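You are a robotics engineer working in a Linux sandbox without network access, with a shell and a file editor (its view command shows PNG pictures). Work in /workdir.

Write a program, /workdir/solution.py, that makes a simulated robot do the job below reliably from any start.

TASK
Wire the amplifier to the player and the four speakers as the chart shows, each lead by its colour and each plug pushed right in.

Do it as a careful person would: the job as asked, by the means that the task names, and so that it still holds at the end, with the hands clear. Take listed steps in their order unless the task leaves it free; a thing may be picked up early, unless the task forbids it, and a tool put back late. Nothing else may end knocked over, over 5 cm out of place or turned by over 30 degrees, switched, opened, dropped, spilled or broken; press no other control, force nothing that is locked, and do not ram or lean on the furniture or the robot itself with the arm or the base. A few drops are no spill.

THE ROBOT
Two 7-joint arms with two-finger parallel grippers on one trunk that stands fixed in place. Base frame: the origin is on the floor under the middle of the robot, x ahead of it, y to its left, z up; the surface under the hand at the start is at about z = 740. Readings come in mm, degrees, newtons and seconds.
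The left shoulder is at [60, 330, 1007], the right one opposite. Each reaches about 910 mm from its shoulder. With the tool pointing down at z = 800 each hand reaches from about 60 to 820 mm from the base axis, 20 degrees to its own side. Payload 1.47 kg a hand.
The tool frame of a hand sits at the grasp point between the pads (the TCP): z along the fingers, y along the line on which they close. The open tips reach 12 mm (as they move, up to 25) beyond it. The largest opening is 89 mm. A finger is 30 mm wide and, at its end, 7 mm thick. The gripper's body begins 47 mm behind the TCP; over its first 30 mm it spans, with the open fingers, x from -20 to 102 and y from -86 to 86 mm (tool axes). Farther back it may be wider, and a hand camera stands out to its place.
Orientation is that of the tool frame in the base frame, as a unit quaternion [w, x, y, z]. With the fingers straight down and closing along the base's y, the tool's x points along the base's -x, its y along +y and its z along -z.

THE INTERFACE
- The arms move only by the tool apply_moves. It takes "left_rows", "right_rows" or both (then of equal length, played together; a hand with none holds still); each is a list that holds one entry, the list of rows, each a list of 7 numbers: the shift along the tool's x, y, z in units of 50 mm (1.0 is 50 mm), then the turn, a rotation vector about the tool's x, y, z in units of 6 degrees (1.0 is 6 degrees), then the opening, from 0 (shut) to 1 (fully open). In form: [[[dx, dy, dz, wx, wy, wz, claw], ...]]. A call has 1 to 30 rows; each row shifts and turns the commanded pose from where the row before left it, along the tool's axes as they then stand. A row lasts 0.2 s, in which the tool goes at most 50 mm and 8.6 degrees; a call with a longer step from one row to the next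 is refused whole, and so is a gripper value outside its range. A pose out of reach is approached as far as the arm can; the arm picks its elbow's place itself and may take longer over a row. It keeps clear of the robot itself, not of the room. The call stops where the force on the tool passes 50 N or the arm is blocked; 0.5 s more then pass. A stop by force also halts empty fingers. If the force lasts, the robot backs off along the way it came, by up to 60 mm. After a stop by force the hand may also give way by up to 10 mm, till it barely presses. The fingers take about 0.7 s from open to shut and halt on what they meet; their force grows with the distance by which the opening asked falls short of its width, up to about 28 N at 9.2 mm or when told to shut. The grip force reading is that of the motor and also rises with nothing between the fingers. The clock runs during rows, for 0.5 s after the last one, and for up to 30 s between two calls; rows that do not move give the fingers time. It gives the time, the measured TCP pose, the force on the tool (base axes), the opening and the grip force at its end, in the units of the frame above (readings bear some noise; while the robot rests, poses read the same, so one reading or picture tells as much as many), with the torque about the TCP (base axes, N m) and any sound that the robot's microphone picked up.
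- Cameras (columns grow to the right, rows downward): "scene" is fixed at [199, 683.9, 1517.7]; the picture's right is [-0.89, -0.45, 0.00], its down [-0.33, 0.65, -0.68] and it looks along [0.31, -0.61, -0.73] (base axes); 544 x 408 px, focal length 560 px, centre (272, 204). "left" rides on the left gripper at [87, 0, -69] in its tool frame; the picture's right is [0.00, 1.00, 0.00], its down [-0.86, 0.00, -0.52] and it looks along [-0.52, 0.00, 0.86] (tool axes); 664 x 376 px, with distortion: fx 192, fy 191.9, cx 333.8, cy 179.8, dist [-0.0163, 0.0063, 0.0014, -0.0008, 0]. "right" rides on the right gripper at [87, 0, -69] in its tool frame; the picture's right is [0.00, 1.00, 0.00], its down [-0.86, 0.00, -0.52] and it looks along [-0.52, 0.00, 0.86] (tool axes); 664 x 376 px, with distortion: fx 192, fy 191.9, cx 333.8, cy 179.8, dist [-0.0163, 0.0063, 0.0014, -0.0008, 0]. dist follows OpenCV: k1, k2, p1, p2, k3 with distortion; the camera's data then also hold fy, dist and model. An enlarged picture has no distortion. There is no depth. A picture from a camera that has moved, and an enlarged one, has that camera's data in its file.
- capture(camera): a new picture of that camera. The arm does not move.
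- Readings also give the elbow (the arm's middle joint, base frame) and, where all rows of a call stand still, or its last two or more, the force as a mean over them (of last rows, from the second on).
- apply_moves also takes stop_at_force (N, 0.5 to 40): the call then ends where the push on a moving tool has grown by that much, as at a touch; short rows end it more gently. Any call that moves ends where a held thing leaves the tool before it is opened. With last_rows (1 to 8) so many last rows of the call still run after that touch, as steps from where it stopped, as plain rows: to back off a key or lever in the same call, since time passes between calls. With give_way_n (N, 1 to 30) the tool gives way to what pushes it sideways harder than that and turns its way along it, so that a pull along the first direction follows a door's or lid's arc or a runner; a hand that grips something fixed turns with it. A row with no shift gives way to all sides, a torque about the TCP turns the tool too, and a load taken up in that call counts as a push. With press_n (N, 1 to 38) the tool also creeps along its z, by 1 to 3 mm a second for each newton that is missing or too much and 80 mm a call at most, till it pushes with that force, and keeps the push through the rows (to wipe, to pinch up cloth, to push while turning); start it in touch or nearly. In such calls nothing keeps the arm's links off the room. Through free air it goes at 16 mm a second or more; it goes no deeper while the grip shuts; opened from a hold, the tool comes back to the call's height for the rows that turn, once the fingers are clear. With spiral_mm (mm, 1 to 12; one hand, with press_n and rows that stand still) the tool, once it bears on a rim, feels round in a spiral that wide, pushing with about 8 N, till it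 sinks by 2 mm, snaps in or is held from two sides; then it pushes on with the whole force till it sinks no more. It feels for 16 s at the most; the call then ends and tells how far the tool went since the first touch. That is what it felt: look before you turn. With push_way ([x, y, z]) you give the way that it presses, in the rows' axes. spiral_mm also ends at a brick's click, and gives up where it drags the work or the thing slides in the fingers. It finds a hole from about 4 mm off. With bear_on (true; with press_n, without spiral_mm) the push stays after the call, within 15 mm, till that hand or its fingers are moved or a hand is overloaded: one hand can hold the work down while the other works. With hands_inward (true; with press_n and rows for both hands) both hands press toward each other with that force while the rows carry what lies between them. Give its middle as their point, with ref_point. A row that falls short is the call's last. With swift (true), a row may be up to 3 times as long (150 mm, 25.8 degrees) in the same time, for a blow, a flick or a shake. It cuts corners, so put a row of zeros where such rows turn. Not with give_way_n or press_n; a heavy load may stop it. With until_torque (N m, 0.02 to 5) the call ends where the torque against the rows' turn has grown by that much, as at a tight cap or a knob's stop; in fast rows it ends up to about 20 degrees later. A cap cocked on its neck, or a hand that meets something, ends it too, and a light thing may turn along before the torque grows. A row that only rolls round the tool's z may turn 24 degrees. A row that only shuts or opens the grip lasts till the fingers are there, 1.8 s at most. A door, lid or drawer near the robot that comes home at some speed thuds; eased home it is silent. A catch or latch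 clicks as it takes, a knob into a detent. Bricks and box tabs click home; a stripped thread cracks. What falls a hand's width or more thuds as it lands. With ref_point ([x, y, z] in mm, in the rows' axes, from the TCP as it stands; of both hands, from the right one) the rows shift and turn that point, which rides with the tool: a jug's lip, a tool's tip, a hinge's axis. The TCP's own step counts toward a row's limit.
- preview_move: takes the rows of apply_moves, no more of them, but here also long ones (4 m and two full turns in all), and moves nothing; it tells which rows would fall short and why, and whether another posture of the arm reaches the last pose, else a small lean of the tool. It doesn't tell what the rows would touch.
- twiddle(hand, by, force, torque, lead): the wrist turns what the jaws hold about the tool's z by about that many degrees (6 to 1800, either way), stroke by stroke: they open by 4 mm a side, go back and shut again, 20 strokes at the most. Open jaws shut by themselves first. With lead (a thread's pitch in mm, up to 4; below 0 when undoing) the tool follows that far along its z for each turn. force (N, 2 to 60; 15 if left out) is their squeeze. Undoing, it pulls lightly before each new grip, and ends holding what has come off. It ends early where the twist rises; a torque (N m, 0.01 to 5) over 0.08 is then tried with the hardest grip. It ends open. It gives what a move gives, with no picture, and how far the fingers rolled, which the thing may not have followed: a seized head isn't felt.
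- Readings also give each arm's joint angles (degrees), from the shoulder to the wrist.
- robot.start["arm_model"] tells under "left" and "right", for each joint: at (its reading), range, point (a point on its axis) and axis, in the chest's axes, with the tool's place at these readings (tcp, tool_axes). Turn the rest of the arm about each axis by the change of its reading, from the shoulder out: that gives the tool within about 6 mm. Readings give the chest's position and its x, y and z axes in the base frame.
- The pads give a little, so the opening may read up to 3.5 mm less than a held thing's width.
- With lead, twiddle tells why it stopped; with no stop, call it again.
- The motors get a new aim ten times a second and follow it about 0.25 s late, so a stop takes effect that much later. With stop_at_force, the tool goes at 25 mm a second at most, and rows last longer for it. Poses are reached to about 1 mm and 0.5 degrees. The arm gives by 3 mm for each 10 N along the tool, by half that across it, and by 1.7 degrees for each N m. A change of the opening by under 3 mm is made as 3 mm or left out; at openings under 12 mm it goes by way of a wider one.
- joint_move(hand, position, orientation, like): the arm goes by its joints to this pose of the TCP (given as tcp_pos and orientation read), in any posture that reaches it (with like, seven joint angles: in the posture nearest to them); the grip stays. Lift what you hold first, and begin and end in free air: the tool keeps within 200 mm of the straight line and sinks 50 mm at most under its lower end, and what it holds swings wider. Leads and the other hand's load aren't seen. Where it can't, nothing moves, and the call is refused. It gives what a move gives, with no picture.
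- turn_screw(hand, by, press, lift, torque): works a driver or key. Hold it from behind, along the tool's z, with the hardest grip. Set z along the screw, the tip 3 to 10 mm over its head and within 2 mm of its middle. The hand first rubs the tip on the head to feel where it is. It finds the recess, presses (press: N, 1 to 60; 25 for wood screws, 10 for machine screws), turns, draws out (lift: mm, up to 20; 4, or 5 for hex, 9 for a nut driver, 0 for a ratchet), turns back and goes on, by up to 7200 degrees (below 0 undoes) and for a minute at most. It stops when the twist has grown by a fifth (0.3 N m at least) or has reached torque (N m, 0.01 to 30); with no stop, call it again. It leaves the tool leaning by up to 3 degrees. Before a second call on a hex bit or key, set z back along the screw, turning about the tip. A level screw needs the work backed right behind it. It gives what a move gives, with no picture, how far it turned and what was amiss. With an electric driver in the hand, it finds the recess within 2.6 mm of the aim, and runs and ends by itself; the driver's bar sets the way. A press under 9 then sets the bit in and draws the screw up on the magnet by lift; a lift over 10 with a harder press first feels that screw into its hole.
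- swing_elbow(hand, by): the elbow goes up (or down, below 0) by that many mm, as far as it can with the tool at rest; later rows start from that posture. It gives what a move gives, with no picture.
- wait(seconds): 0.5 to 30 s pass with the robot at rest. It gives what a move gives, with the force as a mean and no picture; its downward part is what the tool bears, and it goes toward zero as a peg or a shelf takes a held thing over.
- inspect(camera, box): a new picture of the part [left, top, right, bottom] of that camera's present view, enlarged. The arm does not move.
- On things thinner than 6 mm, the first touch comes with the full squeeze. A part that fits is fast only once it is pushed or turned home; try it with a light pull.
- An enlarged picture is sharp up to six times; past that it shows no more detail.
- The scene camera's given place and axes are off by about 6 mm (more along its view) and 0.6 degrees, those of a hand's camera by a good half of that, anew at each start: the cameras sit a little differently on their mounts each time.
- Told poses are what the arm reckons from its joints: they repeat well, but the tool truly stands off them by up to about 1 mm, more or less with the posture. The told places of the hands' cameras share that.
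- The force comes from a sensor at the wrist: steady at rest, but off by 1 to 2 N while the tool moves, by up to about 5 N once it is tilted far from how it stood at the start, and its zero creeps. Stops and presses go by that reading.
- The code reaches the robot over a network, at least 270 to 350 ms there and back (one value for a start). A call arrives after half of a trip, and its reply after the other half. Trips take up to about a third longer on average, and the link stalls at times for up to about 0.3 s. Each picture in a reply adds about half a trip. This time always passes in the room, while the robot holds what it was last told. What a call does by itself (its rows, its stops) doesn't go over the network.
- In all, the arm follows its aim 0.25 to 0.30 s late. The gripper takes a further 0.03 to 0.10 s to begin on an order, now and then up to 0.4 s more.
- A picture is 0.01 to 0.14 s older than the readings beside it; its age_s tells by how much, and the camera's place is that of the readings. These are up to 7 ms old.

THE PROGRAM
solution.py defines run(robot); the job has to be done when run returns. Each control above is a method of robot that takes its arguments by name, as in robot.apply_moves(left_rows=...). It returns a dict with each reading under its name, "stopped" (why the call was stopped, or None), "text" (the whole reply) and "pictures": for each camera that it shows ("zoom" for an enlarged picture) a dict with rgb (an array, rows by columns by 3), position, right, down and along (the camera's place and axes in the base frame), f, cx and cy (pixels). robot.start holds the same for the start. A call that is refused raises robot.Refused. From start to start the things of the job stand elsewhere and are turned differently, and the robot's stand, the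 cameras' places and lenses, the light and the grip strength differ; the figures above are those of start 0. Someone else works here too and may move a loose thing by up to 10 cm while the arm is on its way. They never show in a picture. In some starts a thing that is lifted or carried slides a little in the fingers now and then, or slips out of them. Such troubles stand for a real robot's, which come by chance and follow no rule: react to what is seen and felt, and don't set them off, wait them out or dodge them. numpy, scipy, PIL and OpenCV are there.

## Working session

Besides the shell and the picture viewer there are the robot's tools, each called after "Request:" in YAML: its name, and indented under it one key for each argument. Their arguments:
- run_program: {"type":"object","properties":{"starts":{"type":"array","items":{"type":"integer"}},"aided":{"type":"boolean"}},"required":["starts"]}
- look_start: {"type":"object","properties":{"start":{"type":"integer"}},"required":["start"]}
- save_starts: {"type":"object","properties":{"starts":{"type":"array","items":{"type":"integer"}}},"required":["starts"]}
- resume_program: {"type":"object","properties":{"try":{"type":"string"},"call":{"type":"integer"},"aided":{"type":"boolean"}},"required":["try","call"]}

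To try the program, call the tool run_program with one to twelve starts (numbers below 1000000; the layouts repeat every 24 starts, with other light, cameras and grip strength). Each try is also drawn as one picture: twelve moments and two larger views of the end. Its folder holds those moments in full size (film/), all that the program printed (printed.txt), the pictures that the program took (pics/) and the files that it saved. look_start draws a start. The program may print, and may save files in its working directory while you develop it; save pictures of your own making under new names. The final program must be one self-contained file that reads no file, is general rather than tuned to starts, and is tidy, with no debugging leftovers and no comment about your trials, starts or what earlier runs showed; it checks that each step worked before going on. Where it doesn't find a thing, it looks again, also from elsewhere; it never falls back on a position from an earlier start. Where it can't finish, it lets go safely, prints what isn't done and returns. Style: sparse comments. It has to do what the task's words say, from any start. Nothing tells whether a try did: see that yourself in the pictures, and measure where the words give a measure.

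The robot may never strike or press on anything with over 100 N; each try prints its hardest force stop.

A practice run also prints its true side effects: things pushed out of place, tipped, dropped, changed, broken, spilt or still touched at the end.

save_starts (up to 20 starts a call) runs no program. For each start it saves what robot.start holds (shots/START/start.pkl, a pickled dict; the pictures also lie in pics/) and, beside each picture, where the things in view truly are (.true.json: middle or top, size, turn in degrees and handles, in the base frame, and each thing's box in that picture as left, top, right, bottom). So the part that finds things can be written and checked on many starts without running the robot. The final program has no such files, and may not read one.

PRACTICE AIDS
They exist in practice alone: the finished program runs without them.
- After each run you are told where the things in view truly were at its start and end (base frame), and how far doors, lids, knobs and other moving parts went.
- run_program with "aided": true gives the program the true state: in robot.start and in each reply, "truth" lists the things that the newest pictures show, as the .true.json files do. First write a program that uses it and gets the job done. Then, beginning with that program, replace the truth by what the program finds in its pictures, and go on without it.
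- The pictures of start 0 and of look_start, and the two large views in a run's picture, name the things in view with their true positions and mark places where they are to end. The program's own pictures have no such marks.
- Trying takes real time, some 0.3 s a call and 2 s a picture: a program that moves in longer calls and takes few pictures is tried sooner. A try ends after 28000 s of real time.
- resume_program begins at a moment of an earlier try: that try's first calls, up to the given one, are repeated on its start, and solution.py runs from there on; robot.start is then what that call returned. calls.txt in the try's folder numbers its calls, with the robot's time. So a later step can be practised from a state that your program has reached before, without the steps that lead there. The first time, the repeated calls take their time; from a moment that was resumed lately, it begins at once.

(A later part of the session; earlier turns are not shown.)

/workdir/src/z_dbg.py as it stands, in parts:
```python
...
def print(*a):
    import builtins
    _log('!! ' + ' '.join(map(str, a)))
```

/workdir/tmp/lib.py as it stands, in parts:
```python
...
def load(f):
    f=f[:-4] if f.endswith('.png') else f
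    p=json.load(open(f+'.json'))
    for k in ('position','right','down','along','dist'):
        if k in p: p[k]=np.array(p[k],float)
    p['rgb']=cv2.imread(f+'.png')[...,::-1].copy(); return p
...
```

View /workdir/tmp/fin0.png

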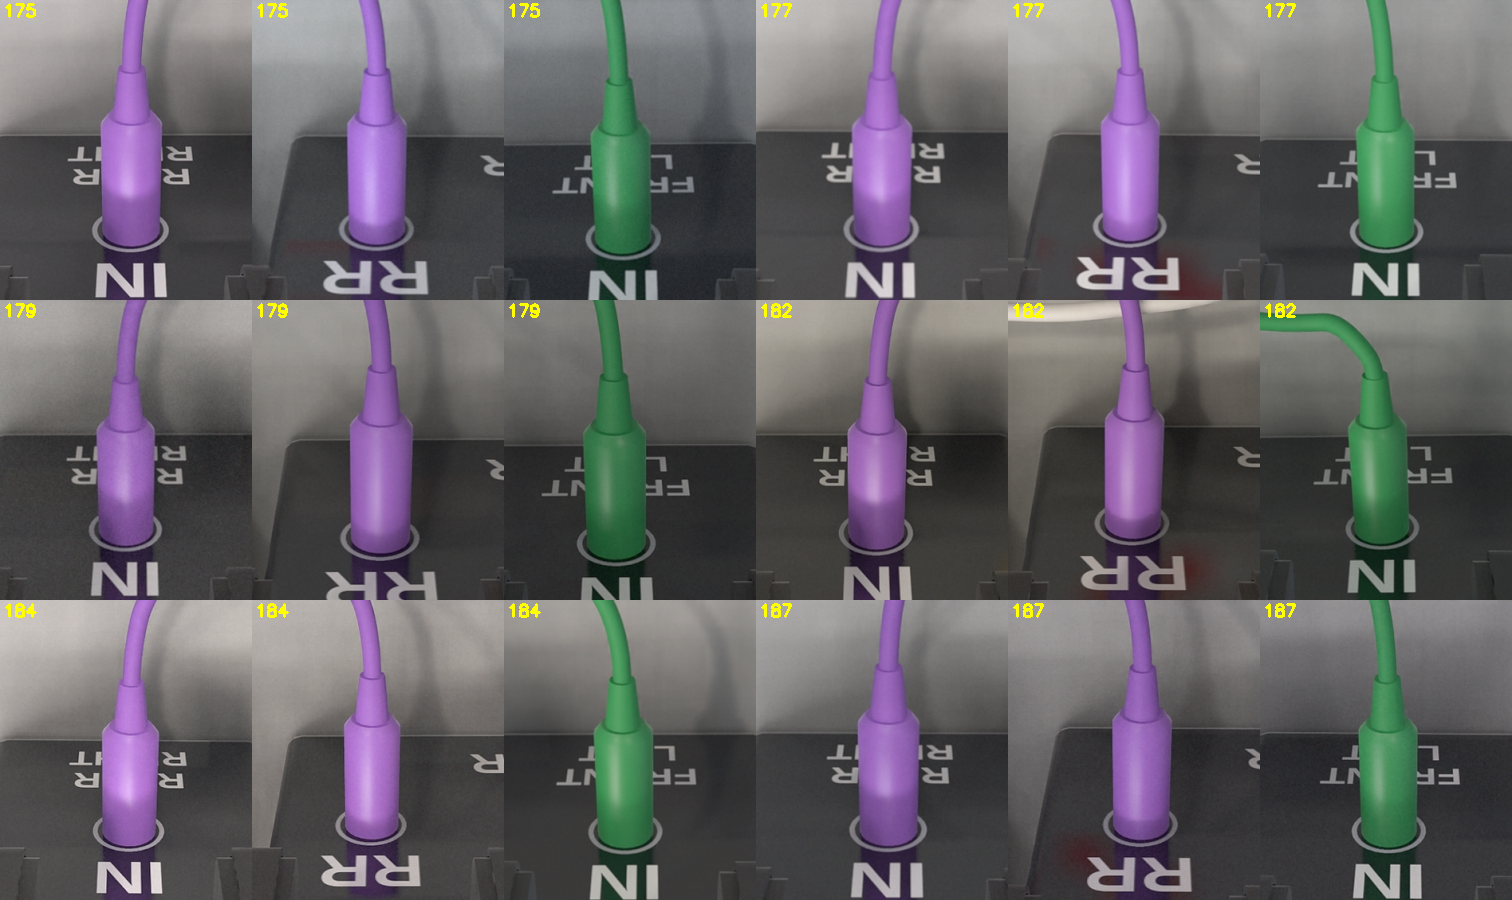

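View /workdir/tmp/fin1.png

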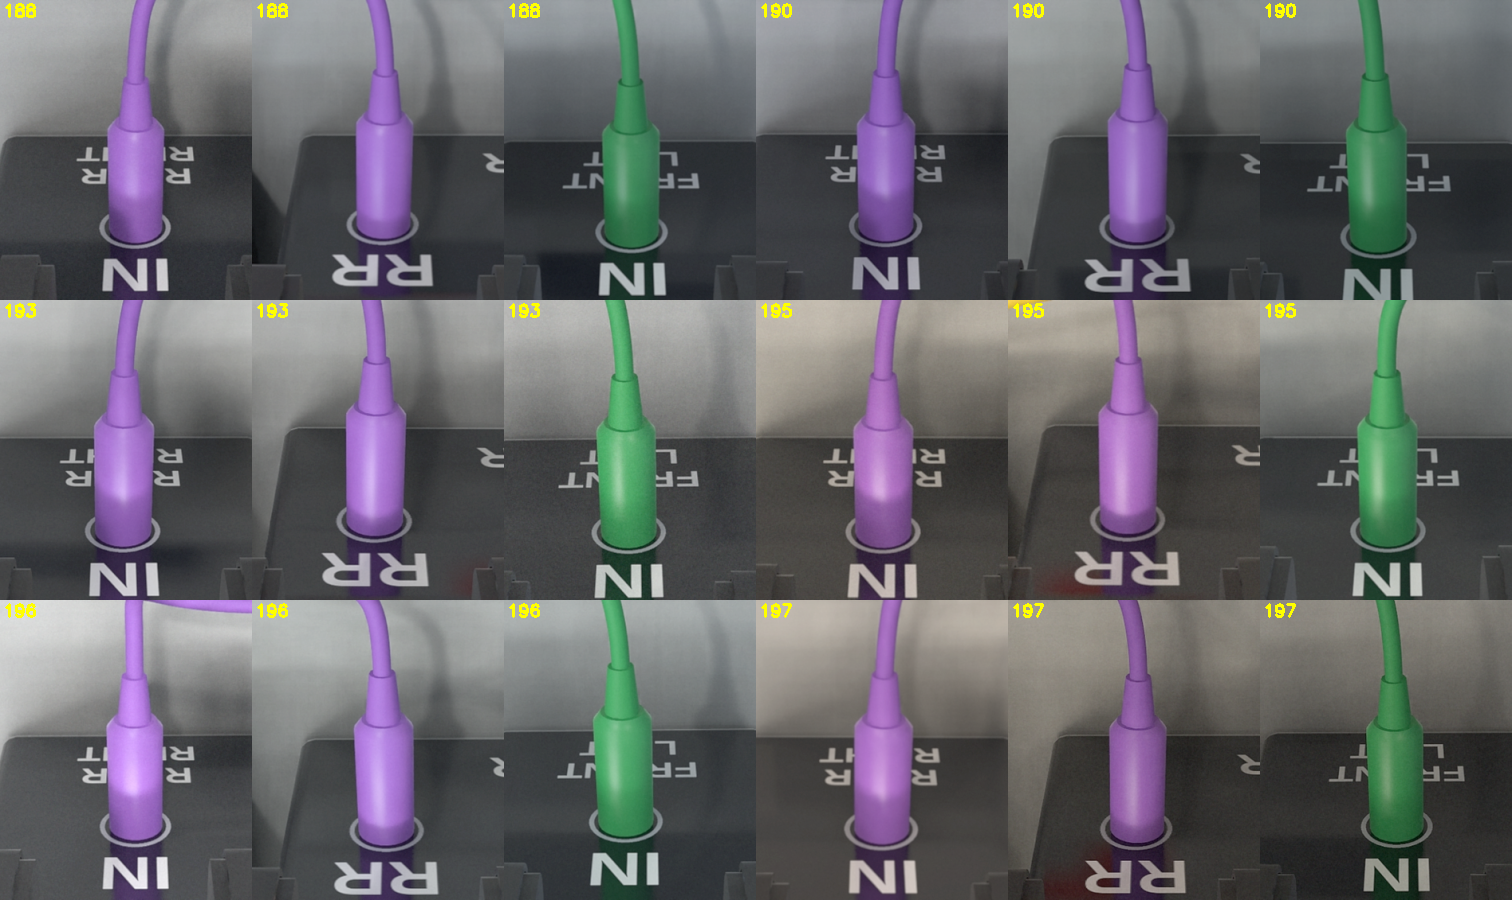

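View /workdir/runs/048_start182/film.png

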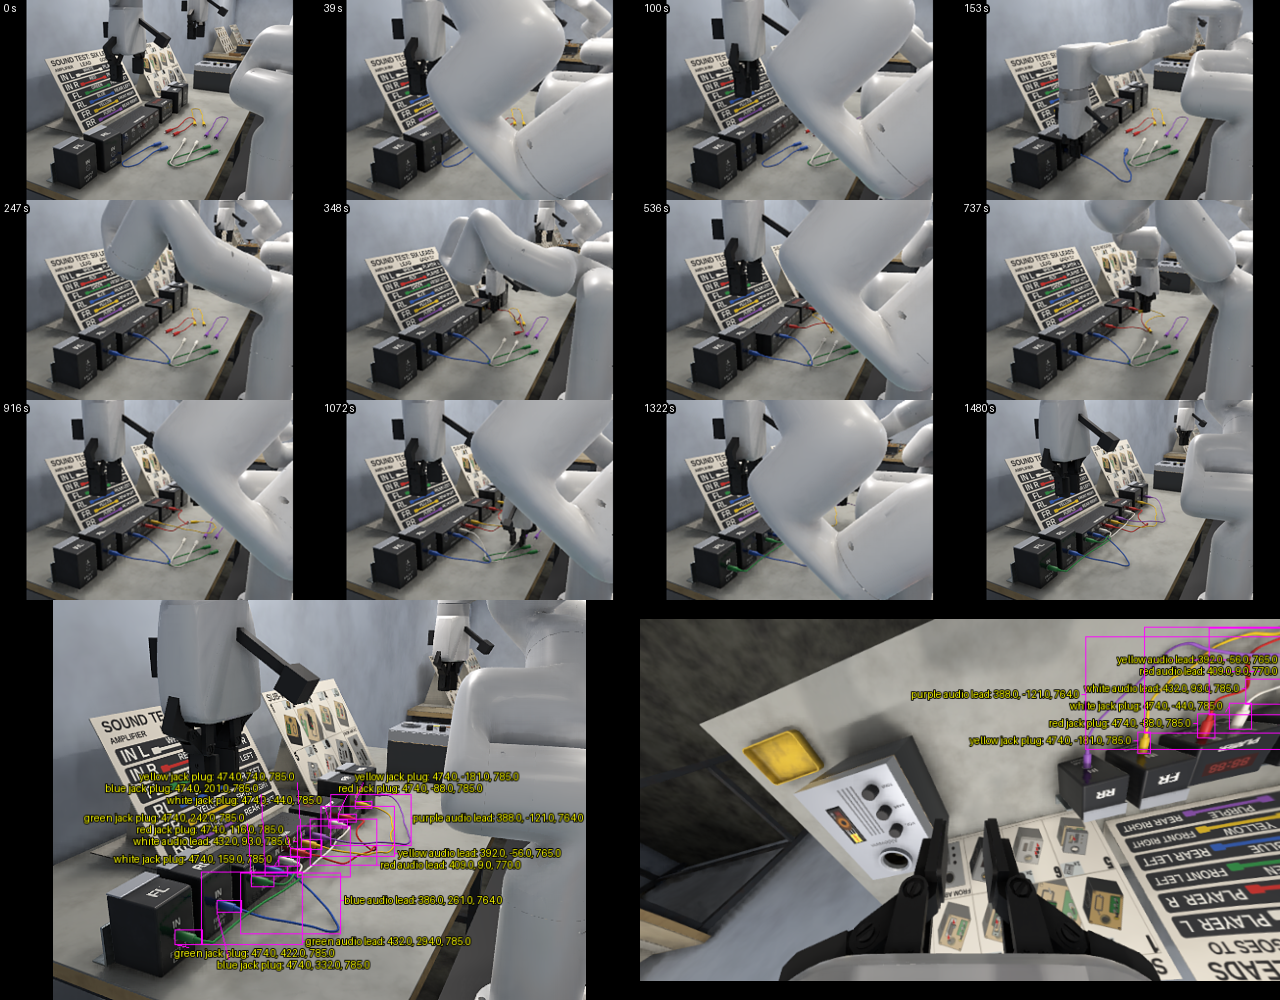

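```bash
cd /workdir && python - <<'E'
import glob,json,cv2,numpy as np
r='runs/048_start182'
ps=sorted(glob.glob(r+'/pics/*_zoom.json'),key=lambda p:int(p.split('/')[-1].split('_')[0]))
calls=[l.split() for l in open(r+'/calls.txt')]
print(len(ps),sum(c[3]=='inspect' for c in calls))
k=0;seq=[];t0=0
for c in calls:
    t=float(c[1])
    if c[3]=='inspect':
        j=json.load(open(ps[k]))
        if len(seq)>=4: print(c[0],t,ps[k].split('/')[-1][:-10],np.round(j['position']).astype(int),' '.join(seq))
        k+=1;seq=[]
    else: seq.append(('J' if c[3][0]=='j' else '')+'%.1f'%(t-t0))
    t0=t
im=cv2.imread(sorted(glob.glob(r+'/film/*'))[-1]); h,w=im.shape[:2]
cv2.imwrite('tmp/m0.png',cv2.resize(im[int(.4*h):int(.95*h),int(.1*w):int(.75*w)],None,fx=3.2*544/w,fy=3.2*544/w,interpolation=cv2.INTER_CUBIC))
E
```

```text
201 201
5 8.3 006 [ 286  -70 1004] 1.6 1.0 J3.8 1.6
36 99.8 050 [ 289   75 1091] 7.0 3.5 3.8 2.2 1.8 3.9 1.9 3.5 3.9 1.1 3.5 2.1 3.3 4.4 3.4 1.1 3.3 3.3
57 148.2 076 [350 334 874] 3.6 4.4 2.5 1.2 3.7 6.9 1.6 2.3
65 164.9 086 [375 332 944] 1.5 2.8 2.7 2.1 2.1 1.3 3.8
91 216.9 117 [347 201 876] 4.1 4.5 2.5 1.2 3.7 3.3 2.2
100 236.4 127 [370 202 939] 1.6 2.8 2.7 2.7 2.1 2.0 1.3 4.0
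126 295.1 157 [243   1 946] 3.8 5.5 2.5 1.4 4.4 5.1 4.0 1.3 5.3
147 338.8 180 [347 -88 874] 4.3 5.4 2.5 1.3 3.6 6.7 2.3
155 355.3 189 [372 -84 944] 1.4 2.9 2.7 2.0 2.1 1.2 3.9
177 397.2 213 [346 118 874] 2.7 4.4 2.5 1.3 3.7 6.9 2.3
186 416.5 223 [369 121 940] 1.4 2.9 2.8 2.7 2.0 2.1 1.2 3.9
214 470.0 253 [419 -75 947] 3.4 4.5 2.5 1.5 1.5 2.1 1.6 1.3 1.2 5.4
244 532.6 285 [363 -57 945] 2.8 4.5 2.5 1.5 4.8 2.3 1.7 4.0 1.3 5.5
261 572.7 304 [ 294  -22 1043] 3.7 3.9 4.0 1.2 3.9 2.7
279 616.6 323 [416 -74 941] 3.8 4.4 2.8 1.1 2.0 2.0 2.7 5.0
286 628.2 331 [ 289   76 1092] 1.4 1.2 J4.8 1.8
316 683.3 362 [ 303 -114  946] 1.6 4.6 2.8 1.1 1.3 1.9 4.6 2.1 1.3 1.7 5.5
343 744.0 391 [343  74 876] 3.1 4.5 2.4 1.4 3.6 6.8 4.5 2.3
351 760.8 399 [369  76 945] 1.5 2.9 2.7 2.1 2.1 1.3 3.9
380 822.8 430 [368 -78 946] 3.0 4.5 2.6 1.3 3.6 2.0 2.5 2.5 4.4 1.2 5.5
414 893.2 465 [ 366 -161  947] 1.6 4.8 2.9 1.1 1.3 1.9 5.8 2.5 1.2 1.8 5.3
439 943.3 491 [ 345 -180  873] 3.6 5.3 2.4 1.5 3.6 5.5 2.2
447 960.1 499 [ 374 -181  947] 1.7 2.9 2.6 2.1 2.1 1.2 3.9
475 1020.5 529 [348 158 876] 4.4 5.3 2.6 1.4 3.8 4.9 2.3
483 1037.1 537 [374 154 945] 1.5 2.8 2.8 2.1 2.0 1.3 3.9
508 1088.8 563 [348 -44 873] 3.4 5.3 2.5 1.5 3.6 6.9 2.3 2.2
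516 1105.5 571 [369 -47 942] 1.5 2.9 2.6 2.1 2.1 1.3 3.9
542 1164.9 598 [346 244 875] 3.9 4.4 2.5 1.4 3.7 6.9 4.7 2.2
551 1184.1 607 [369 246 940] 1.4 2.9 2.6 2.7 2.1 2.1 1.2 3.9
577 1247.5 634 [345 426 873] 3.3 4.7 2.4 1.3 4.5 6.8 6.9 4.5 2.2
585 1264.2 643 [372 423 946] 1.6 2.9 2.7 2.0 2.1 1.2 3.9
614 1332.9 673 [ 343 -274  874] 3.4 4.4 2.5 1.5 3.6 6.9 6.9 1.6 2.1
622 1349.8 681 [ 372 -275  946] 1.6 2.8 2.7 2.1 2.2 1.3 3.9
650 1412.4 710 [347  33 875] 3.4 4.5 2.4 1.3 3.7 6.8 2.1 2.4
658 1429.2 718 [374  37 945] 1.7 2.9 2.7 2.0 2.1 1.2 4.0
```

View /workdir/tmp/m0.png

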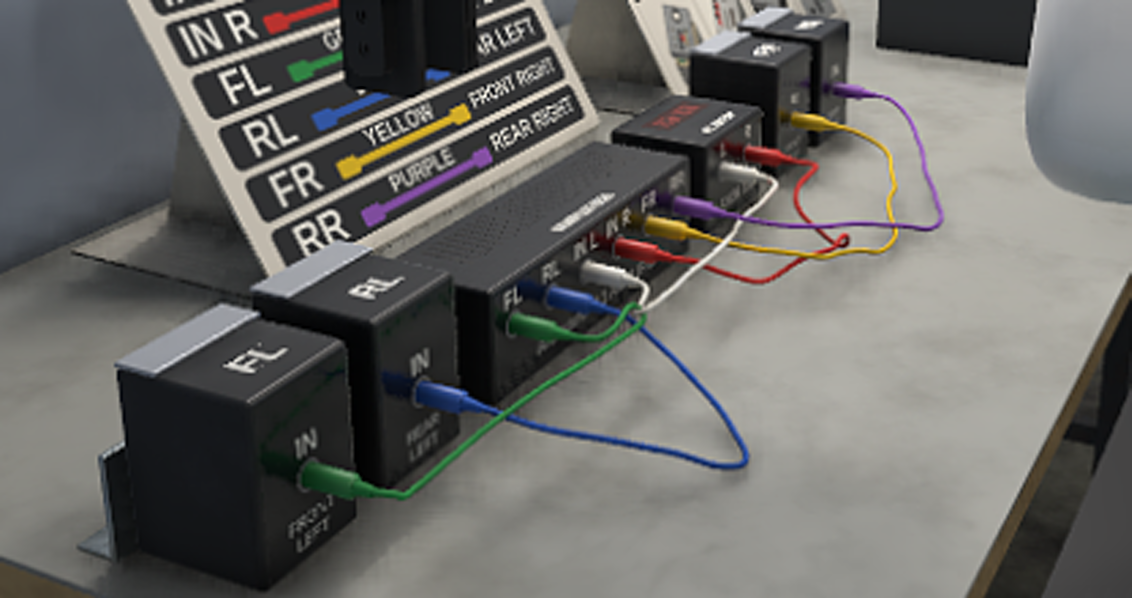

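```bash
cd /workdir && python - <<'E'
import glob,json,cv2,numpy as np
r='runs/048_start182'
ps=sorted(glob.glob(r+'/pics/*_zoom.json'),key=lambda p:int(p.split('/')[-1].split('_')[0]))
calls=[l.split() for l in open(r+'/calls.txt')]
ins=[c for c in calls if c[3]=='inspect']
print(';'.join(' '.join((c[0],c[1],c[3][0])) for c in calls[243:292]))
t=[]
for c,p in zip(ins,ps):
    if 244<=int(c[0])<=290:
        j=json.load(open(p)); print(c[0],c[1],np.round(j['position']))
        im=cv2.resize(cv2.imread(p[:-4]+'png'),(390,221),interpolation=cv2.INTER_AREA)
        cv2.putText(im,c[0]+' t'+c[1],(3,16),0,0.55,(0,255,255),2); t.append(im)
while len(t)%4: t.append(0*t[0])
cv2.imwrite('tmp/m0.png',np.vstack([np.hstack(t[i:i+4]) for i in range(0,len(t),4)]))
E
```

```text
244 532.6 i;245 534.4 a;246 534.8 i;247 536.4 a;248 541.8 j;249 544.3 a;250 544.6 i;251 545.3 i;252 550.0 a;253 552.6 a;254 552.9 i;255 556.6 a;256 560.5 a;257 564.5 a;258 565.7 a;259 569.6 a;260 572.3 a;261 572.7 i;262 577.6 a;263 580.7 a;264 581.0 i;265 582.8 a;266 587.6 j;267 589.9 a;268 590.2 i;269 592.1 a;270 592.4 i;271 596.2 a;272 600.6 a;273 603.4 a;274 604.5 a;275 606.5 a;276 608.5 a;277 611.2 a;278 616.2 a;279 616.6 i;280 618.4 a;281 618.7 i;282 620.1 a;283 621.3 a;284 626.1 j;285 627.9 a;286 628.2 i;287 629.0 i;288 631.0 a;289 633.1 j;290 634.8 a;291 635.1 i;292 638.1 a
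244 532.6 [363. -57. 945.]
246 534.8 [363. -57. 945.]
250 544.6 [ 289.   74. 1091.]
251 545.3 [ 289.   74. 1091.]
254 552.9 [ 340.  138. 1014.]
261 572.7 [ 294.  -22. 1043.]
264 581.0 [ 338. -181. 1015.]
268 590.2 [318. -88. 947.]
270 592.4 [368.  -6. 945.]
279 616.6 [416. -74. 941.]
281 618.7 [417. -74. 941.]
286 628.2 [ 289.   76. 1092.]
287 629.0 [ 290.   76. 1091.]
```

View /workdir/tmp/m0.png

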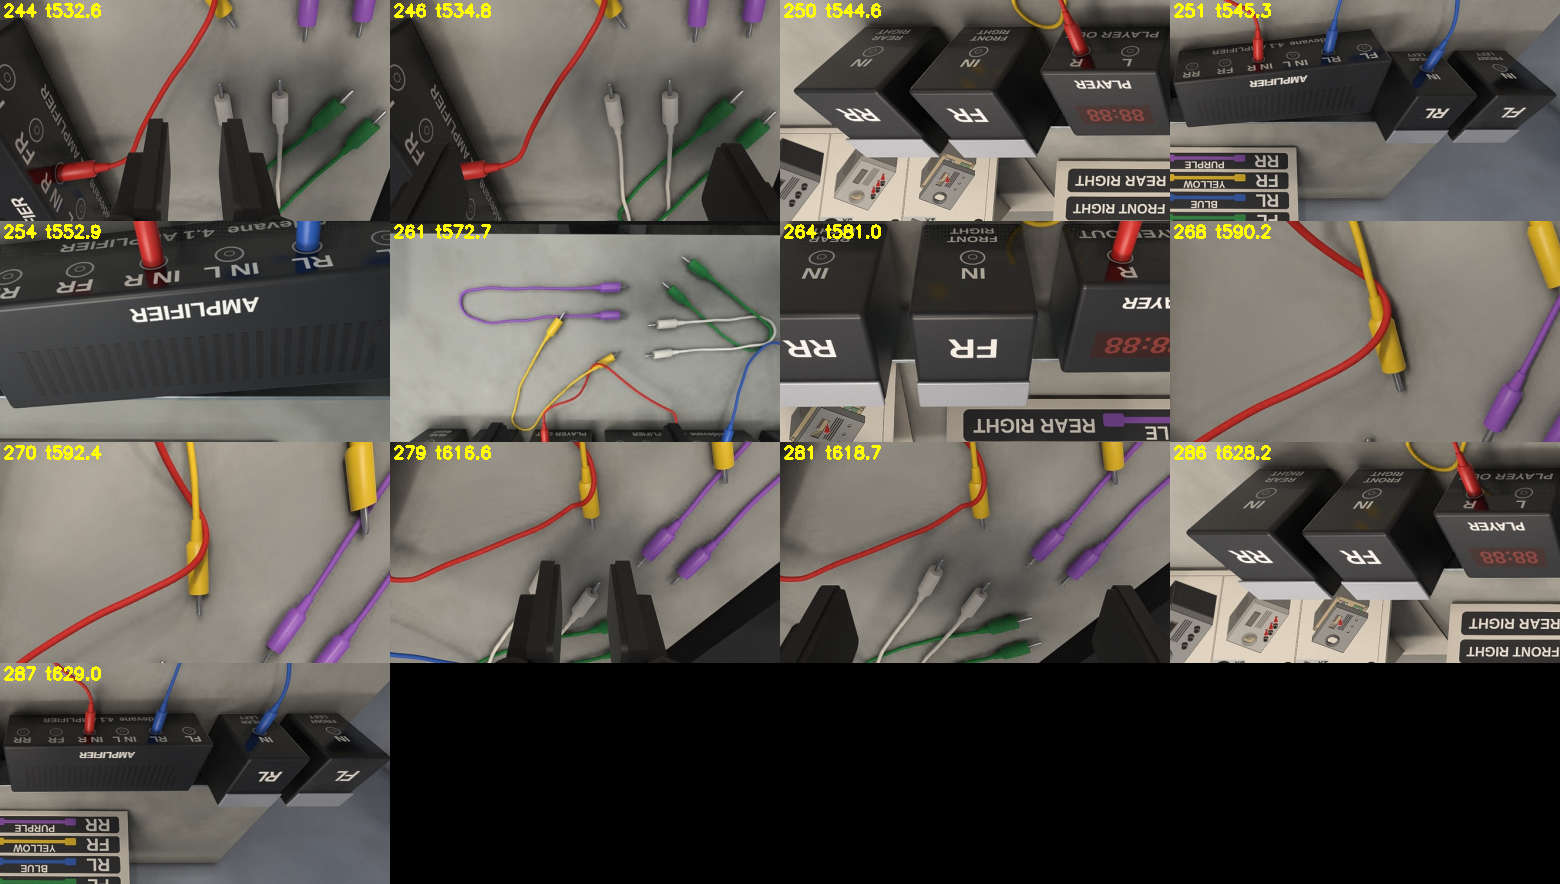

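```bash
cd /workdir && cmp solution.py final_v2.py && cat > solution.py <<'E'
def run(robot):
    print("\n".join(l for l in robot.start["text"].split("\n") if not l.startswith(("left_", "chest"))))
E
```

```text
(no output)
```

Request:
resume_program:
  try: "048_start182"
  call: 274

```text
start 182: the program ran to its end; ended at 605 s after 0 calls; force stops 0; side effects: wi red lead is still touched; picture: runs/049_start182/film.png
truly, at the start (base frame, mm): white audio lead middle [319.0, 191.0, 745.0]; white jack plug middle [348.0, 94.0, 746.0], turned -172.0 degrees; white jack plug middle [304.0, 94.0, 746.0], turned -164.0 degrees; red audio lead middle [397.0, -46.0, 744.0]; red jack plug middle [430.0, 46.0, 746.0], turned 163.0 degrees; red jack plug middle [396.0, 56.0, 746.0], turned 163.0 degrees; green audio lead middle [300.0, 196.0, 744.0]; green jack plug middle [265.0, 102.0, 746.0], turned -34.0 degrees; green jack plug middle [233.0, 125.0, 746.0], turned -30.0 degrees; blue audio lead middle [434.0, 255.0, 743.0]; blue jack plug middle [419.0, 156.0, 746.0], turned 152.0 degrees; blue jack plug middle [387.0, 173.0, 746.0], turned -28.0 degrees; yellow audio lead middle [391.0, -173.0, 742.0]; yellow jack plug middle [364.0, -64.0, 746.0], turned 22.0 degrees; yellow jack plug middle [331.0, -78.0, 746.0], turned -157.0 degrees; purple audio lead middle [279.0, -111.0, 742.0]
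truly, at the end (base frame, mm): white audio lead middle [319.0, 191.0, 745.0]; white jack plug middle [348.0, 94.0, 746.0], turned -172.0 degrees; white jack plug middle [305.0, 94.0, 746.0], turned -162.0 degrees; red audio lead middle [404.0, 9.0, 763.0]; red jack plug middle [474.0, 117.0, 785.0], turned -88.0 degrees; red jack plug middle [474.0, -87.0, 785.0], turned -90.0 degrees; green audio lead middle [300.0, 196.0, 743.0]; green jack plug middle [265.0, 102.0, 746.0], turned -34.0 degrees; green jack plug middle [233.0, 125.0, 746.0], turned -30.0 degrees; blue audio lead middle [385.0, 262.0, 768.0]; blue jack plug middle [474.0, 332.0, 785.0], turned -98.0 degrees; blue jack plug middle [474.0, 202.0, 785.0], turned -91.0 degrees; yellow audio lead middle [416.0, -101.0, 743.0]; yellow jack plug middle [357.0, 6.0, 746.0], turned -147.0 degrees; yellow jack plug middle [308.0, -68.0, 746.0], turned 52.0 degrees; purple audio lead middle [279.0, -111.0, 742.0]
time_s: 604.5
right_tcp_pos: [367.9, -2.2, 769.1]
right_orientation: [-0.004, 0.881, -0.473, -0.001]
right_ft_force: [0.9, 1.4, 1.2]
right_ft_torque: [0.12, -0.08, -0.01]
right_grip_width: 22.7
right_grasp_force: 1.7
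right_joint angles: [-69.4, -37.2, 116.3, 129.7, 51.4, 44.2, 67.1]
right_elbow: [35.1, -130.1, 1226.2]
right joints allow a turn about the tool's z of: [120.0, -270.0]
```

Request:
resume_program:
  try: "048_start182"
  call: 275

```text
start 182: the program ran to its end; ended at 607 s after 0 calls; force stops 0; side effects: wi yellow lead a is still touched; wi red lead is still touched; picture: runs/050_start182/film.png
truly, at the start (base frame, mm): white audio lead middle [319.0, 191.0, 745.0]; white jack plug middle [348.0, 94.0, 746.0], turned -172.0 degrees; white jack plug middle [304.0, 94.0, 746.0], turned -164.0 degrees; red audio lead middle [397.0, -46.0, 744.0]; red jack plug middle [430.0, 46.0, 746.0], turned 163.0 degrees; red jack plug middle [396.0, 56.0, 746.0], turned 163.0 degrees; green audio lead middle [300.0, 196.0, 744.0]; green jack plug middle [265.0, 102.0, 746.0], turned -34.0 degrees; green jack plug middle [233.0, 125.0, 746.0], turned -30.0 degrees; blue audio lead middle [434.0, 255.0, 743.0]; blue jack plug middle [419.0, 156.0, 746.0], turned 152.0 degrees; blue jack plug middle [387.0, 173.0, 746.0], turned -28.0 degrees; yellow audio lead middle [391.0, -173.0, 742.0]; yellow jack plug middle [364.0, -64.0, 746.0], turned 22.0 degrees; yellow jack plug middle [331.0, -78.0, 746.0], turned -157.0 degrees; purple audio lead middle [279.0, -111.0, 742.0]
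truly, at the end (base frame, mm): white audio lead middle [319.0, 191.0, 745.0]; white jack plug middle [348.0, 94.0, 746.0], turned -172.0 degrees; white jack plug middle [305.0, 94.0, 746.0], turned -162.0 degrees; red audio lead middle [405.0, 9.0, 764.0]; red jack plug middle [473.0, 116.0, 785.0], turned -87.0 degrees; green audio lead middle [300.0, 196.0, 743.0]; green jack plug middle [265.0, 102.0, 746.0], turned -34.0 degrees; green jack plug middle [233.0, 125.0, 746.0], turned -30.0 degrees; blue audio lead middle [384.0, 262.0, 768.0]; blue jack plug middle [474.0, 332.0, 785.0], turned -98.0 degrees; blue jack plug middle [473.0, 201.0, 785.0], turned -91.0 degrees; yellow audio lead middle [417.0, -100.0, 743.0]; yellow jack plug middle [361.0, 9.0, 746.0], turned -138.0 degrees; yellow jack plug middle [308.0, -68.0, 746.0], turned 52.0 degrees; purple audio lead middle [279.0, -111.0, 742.0]; purple jack plug middle [293.0, 13.0, 746.0], turned -179.0 degrees
time_s: 606.5
right_tcp_pos: [368.2, -1.1, 769.8]
right_orientation: [-0.005, 0.882, -0.472, 0.0]
right_ft_force: [2.4, 3.2, 2.2]
right_mean force: [2.34, 3.11, 1.67]
right_ft_torque: [0.18, -0.08, -0.05]
right_grip_width: 11.1
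right_grasp_force: 24.3
right_joint angles: [-69.2, -37.3, 116.2, 129.6, 51.4, 44.2, 67.2]
right_elbow: [35.1, -130.0, 1226.2]
right joints allow a turn about the tool's z of: [120.0, -270.0]
```

```bash
cd /workdir && cp solution.py tmp/peek.py && cp final_v2.py solution.py && md5sum solution.py
```

```text
279964a99ad698b295face300ca8bb18  solution.py
```

```bash
cd /workdir && python - <<'E'
import glob,json,numpy as np
r='runs/048_start182'
ps=sorted(glob.glob(r+'/pics/*_zoom.json'),key=lambda p:int(p.split('/')[-1].split('_')[0]))
calls=[l.split() for l in open(r+'/calls.txt')]
k=0;seq=[];t0=0;last=None
for c in calls:
    t=float(c[1])
    if c[3]=='inspect':
        p=np.round(json.load(open(ps[k]))['position']).astype(int)
        if (t<135 or 415<t<1000) and (last is None or np.abs(p-last).max()>3): print(c[0],int(t),*p,'|',' '.join(seq))
        k+=1;seq=[];last=p
    else: seq.append(('J' if c[3][0]=='j' else '')+'%.1f'%(t-t0))
    t0=t
E
```

```text
5 8 286 -70 1004 | 1.6 1.0 J3.8 1.6
8 15 291 205 1005 | 4.1 2.7
10 18 304 341 1061 | 3.0
14 32 303 90 1062 | 5.7 J5.9 1.7
17 42 303 -162 1061 | 6.5 3.2
36 99 289 75 1091 | 7.0 3.5 3.8 2.2 1.8 3.9 1.9 3.5 3.9 1.1 3.5 2.1 3.3 4.4 3.4 1.1 3.3 3.3
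39 103 292 88 1042 | 2.3
42 110 340 334 1013 | 4.3 2.5
46 119 380 258 946 | 2.1 J5.1 1.4
48 121 430 174 946 | 2.1
186 416 369 121 940 | 1.4 2.9 2.8 2.7 2.0 2.1 1.2 3.9
191 421 289 76 1091 | 2.1
194 424 292 88 1042 | 2.3
197 432 338 -178 1014 | 4.5 3.2
201 442 331 -81 948 | 2.7 J4.8 1.6
203 444 386 -2 946 | 2.0
214 470 419 -75 947 | 3.4 4.5 2.5 1.5 1.5 2.1 1.6 1.3 1.2 5.4
220 481 289 75 1091 | 1.7 J4.8 2.1
225 487 292 -28 1042 | 2.1 J2.0 1.3
227 490 339 -180 1013 | 2.8
231 499 332 -80 946 | 2.0 J5.0 1.5
233 501 382 4 946 | 1.8
244 532 363 -57 945 | 2.8 4.5 2.5 1.5 4.8 2.3 1.7 4.0 1.3 5.5
250 544 289 74 1091 | 1.6 J5.4 2.5
254 552 340 138 1014 | 4.7 2.6
261 572 294 -22 1043 | 3.7 3.9 4.0 1.2 3.9 2.7
264 581 338 -181 1015 | 4.9 3.1
268 590 318 -88 947 | 1.8 J4.8 2.3
270 592 368 -6 945 | 1.9
279 616 416 -74 941 | 3.8 4.4 2.8 1.1 2.0 2.0 2.7 5.0
286 628 289 76 1092 | 1.4 1.2 J4.8 1.8
291 635 371 78 946 | 2.0 J2.1 1.7
293 638 372 -178 946 | 3.0
295 641 287 75 1092 | 2.7
300 648 291 -30 1043 | 3.0 J2.0 1.2
302 651 292 -67 1043 | 1.9
304 654 320 -80 947 | 2.9
316 683 303 -114 946 | 1.6 4.6 2.8 1.1 1.3 1.9 4.6 2.1 1.3 1.7 5.5
320 688 290 76 1091 | 2.8
325 694 293 -28 1043 | 2.1 J2.0 1.2
328 703 340 143 1015 | 4.8 3.3
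332 712 327 -246 947 | 2.7 J4.5 2.2
334 715 335 -149 947 | 2.1
343 744 343 74 876 | 3.1 4.5 2.4 1.4 3.6 6.8 4.5 2.3
351 760 369 76 945 | 1.5 2.9 2.7 2.1 2.1 1.3 3.9
356 766 289 78 1091 | 2.2
359 769 292 -63 1043 | 2.3
362 777 338 -182 1014 | 4.5 3.1
366 786 336 -93 947 | 1.9 J4.7 2.2
368 789 370 -2 947 | 2.7
380 822 368 -78 946 | 3.0 4.5 2.6 1.3 3.6 2.0 2.5 2.5 4.4 1.2 5.5
386 835 288 76 1092 | 2.3 J5.7 2.2
391 843 371 -179 946 | 2.9 J2.6 1.7
393 847 291 75 1091 | 3.5
396 851 292 12 1042 | 3.0
398 854 292 5 1043 | 2.3
402 862 372 -26 947 | 2.5 J4.2 1.5
414 893 366 -161 947 | 1.6 4.8 2.9 1.1 1.3 1.9 5.8 2.5 1.2 1.8 5.3
420 903 291 76 1092 | 1.6 J4.1 1.8
425 909 292 4 1043 | 2.1 J1.9 1.4
427 913 338 -180 1014 | 2.9
429 916 270 -48 946 | 2.5
431 918 357 -91 948 | 2.6
439 943 345 -180 873 | 3.6 5.3 2.4 1.5 3.6 5.5 2.2
447 960 374 -181 947 | 1.7 2.9 2.6 2.1 2.1 1.2 3.9
452 965 287 75 1092 | 2.7
457 972 293 87 1043 | 2.0 J2.0 1.6
460 981 341 139 1013 | 5.1 3.2
463 989 254 149 947 | 3.7 4.3
467 995 345 117 947 | 2.5 J1.7 1.5
```

```bash
cd /workdir && cp tmp/peek.py solution.py
```

```text
(no output)
```

Request:
resume_program:
  try: "048_start182"
  call: 276

```text
start 182: the program ran to its end; ended at 609 s after 0 calls; force stops 1, the hardest at 50 N; side effects: wi yellow lead a is still touched; wi red lead is still touched; picture: runs/051_start182/film.png
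truly, at the start (base frame, mm): white audio lead middle [319.0, 191.0, 745.0]; white jack plug middle [348.0, 94.0, 746.0], turned -172.0 degrees; white jack plug middle [304.0, 94.0, 746.0], turned -164.0 degrees; red audio lead middle [397.0, -46.0, 744.0]; red jack plug middle [430.0, 46.0, 746.0], turned 163.0 degrees; red jack plug middle [396.0, 56.0, 746.0], turned 163.0 degrees; green audio lead middle [300.0, 196.0, 744.0]; green jack plug middle [265.0, 102.0, 746.0], turned -34.0 degrees; green jack plug middle [233.0, 125.0, 746.0], turned -30.0 degrees; blue audio lead middle [434.0, 255.0, 743.0]; blue jack plug middle [419.0, 156.0, 746.0], turned 152.0 degrees; blue jack plug middle [387.0, 173.0, 746.0], turned -28.0 degrees; yellow audio lead middle [391.0, -173.0, 742.0]; yellow jack plug middle [364.0, -64.0, 746.0], turned 22.0 degrees; yellow jack plug middle [331.0, -78.0, 746.0], turned -157.0 degrees; purple audio lead middle [279.0, -111.0, 742.0]
truly, at the end (base frame, mm): white audio lead middle [319.0, 191.0, 745.0]; white jack plug middle [348.0, 94.0, 746.0], turned -172.0 degrees; white jack plug middle [305.0, 94.0, 746.0], turned -162.0 degrees; red audio lead middle [405.0, 9.0, 764.0]; red jack plug middle [473.0, 116.0, 785.0], turned -87.0 degrees; green audio lead middle [300.0, 196.0, 743.0]; green jack plug middle [265.0, 102.0, 746.0], turned -34.0 degrees; green jack plug middle [233.0, 125.0, 746.0], turned -30.0 degrees; blue audio lead middle [384.0, 262.0, 768.0]; blue jack plug middle [474.0, 332.0, 785.0], turned -98.0 degrees; blue jack plug middle [473.0, 201.0, 785.0], turned -91.0 degrees; yellow audio lead middle [417.0, -100.0, 743.0]; yellow jack plug middle [361.0, 10.0, 745.0], turned -142.0 degrees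; yellow jack plug middle [308.0, -68.0, 746.0], turned 51.0 degrees; purple audio lead middle [279.0, -111.0, 742.0]; purple jack plug middle [293.0, 13.0, 746.0], turned -179.0 degrees
time_s: 608.5
right_tcp_pos: [369.9, -0.5, 774.4]
right_orientation: [-0.008, 0.882, -0.472, -0.001]
right_ft_force: [1.6, 1.1, 8.7]
right_ft_torque: [0.2, 0.07, -0.02]
right_grip_width: 7.3
right_grasp_force: 15.1
right_joint angles: [-68.9, -36.7, 115.5, 129.6, 51.1, 44.3, 67.2]
right_elbow: [35.1, -132.1, 1228.2]
right joints allow a turn about the tool's z of: [120.0, -270.0]
stops so far: 1, the hardest at 50 N
stopped in row 1 (right hand): the force on the tool passed its limit at 50 N (the readings are from after the stop); the commanded pose is now the measured one
```

Request:
resume_program:
  try: "048_start182"
  call: 277

```text
start 182: the program ran to its end; ended at 611 s after 0 calls; force stops 1, the hardest at 50 N; side effects: wi red lead is still touched; picture: runs/052_start182/film.png
truly, at the start (base frame, mm): white audio lead middle [319.0, 191.0, 745.0]; white jack plug middle [348.0, 94.0, 746.0], turned -172.0 degrees; white jack plug middle [304.0, 94.0, 746.0], turned -164.0 degrees; red audio lead middle [397.0, -46.0, 744.0]; red jack plug middle [430.0, 46.0, 746.0], turned 163.0 degrees; red jack plug middle [396.0, 56.0, 746.0], turned 163.0 degrees; green audio lead middle [300.0, 196.0, 744.0]; green jack plug middle [265.0, 102.0, 746.0], turned -34.0 degrees; green jack plug middle [233.0, 125.0, 746.0], turned -30.0 degrees; blue audio lead middle [434.0, 255.0, 743.0]; blue jack plug middle [419.0, 156.0, 746.0], turned 152.0 degrees; blue jack plug middle [387.0, 173.0, 746.0], turned -28.0 degrees; yellow audio lead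 middle [391.0, -173.0, 742.0]; yellow jack plug middle [364.0, -64.0, 746.0], turned 22.0 degrees; yellow jack plug middle [331.0, -78.0, 746.0], turned -157.0 degrees; purple audio lead middle [279.0, -111.0, 742.0]
truly, at the end (base frame, mm): white audio lead middle [319.0, 191.0, 745.0]; white jack plug middle [348.0, 94.0, 746.0], turned -172.0 degrees; white jack plug middle [305.0, 94.0, 746.0], turned -162.0 degrees; red audio lead middle [404.0, 10.0, 769.0]; red jack plug middle [473.0, 116.0, 785.0], turned -88.0 degrees; green audio lead middle [300.0, 196.0, 743.0]; green jack plug middle [265.0, 102.0, 746.0], turned -34.0 degrees; green jack plug middle [233.0, 125.0, 746.0], turned -30.0 degrees; blue audio lead middle [384.0, 262.0, 768.0]; blue jack plug middle [474.0, 332.0, 785.0], turned -98.0 degrees; blue jack plug middle [473.0, 201.0, 785.0], turned -91.0 degrees; yellow audio lead middle [418.0, -98.0, 743.0]; yellow jack plug middle [358.0, 9.0, 747.0], turned -123.0 degrees; yellow jack plug middle [308.0, -68.0, 746.0], turned 52.0 degrees; purple audio lead middle [279.0, -111.0, 742.0]; purple jack plug middle [293.0, 13.0, 746.0], turned -179.0 degrees
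time_s: 611.2
right_tcp_pos: [370.8, -0.1, 776.1]
right_orientation: [-0.011, 0.881, -0.473, -0.001]
right_ft_force: [-0.3, -0.2, 0.3]
right_mean force: [0.16, 0.12, 0.79]
right_ft_torque: [0.04, -0.05, 0.01]
right_grip_width: 18.4
right_grasp_force: 0.1
right_joint angles: [-68.9, -36.5, 115.3, 129.6, 51.2, 44.3, 67.2]
right_elbow: [35.1, -133.0, 1229.2]
right joints allow a turn about the tool's z of: [120.0, -270.0]
stops so far: 1, the hardest at 50 N
```

```bash
cd /workdir && cp final_v2.py solution.py && md5sum solution.py
```

```text
279964a99ad698b295face300ca8bb18  solution.py
```

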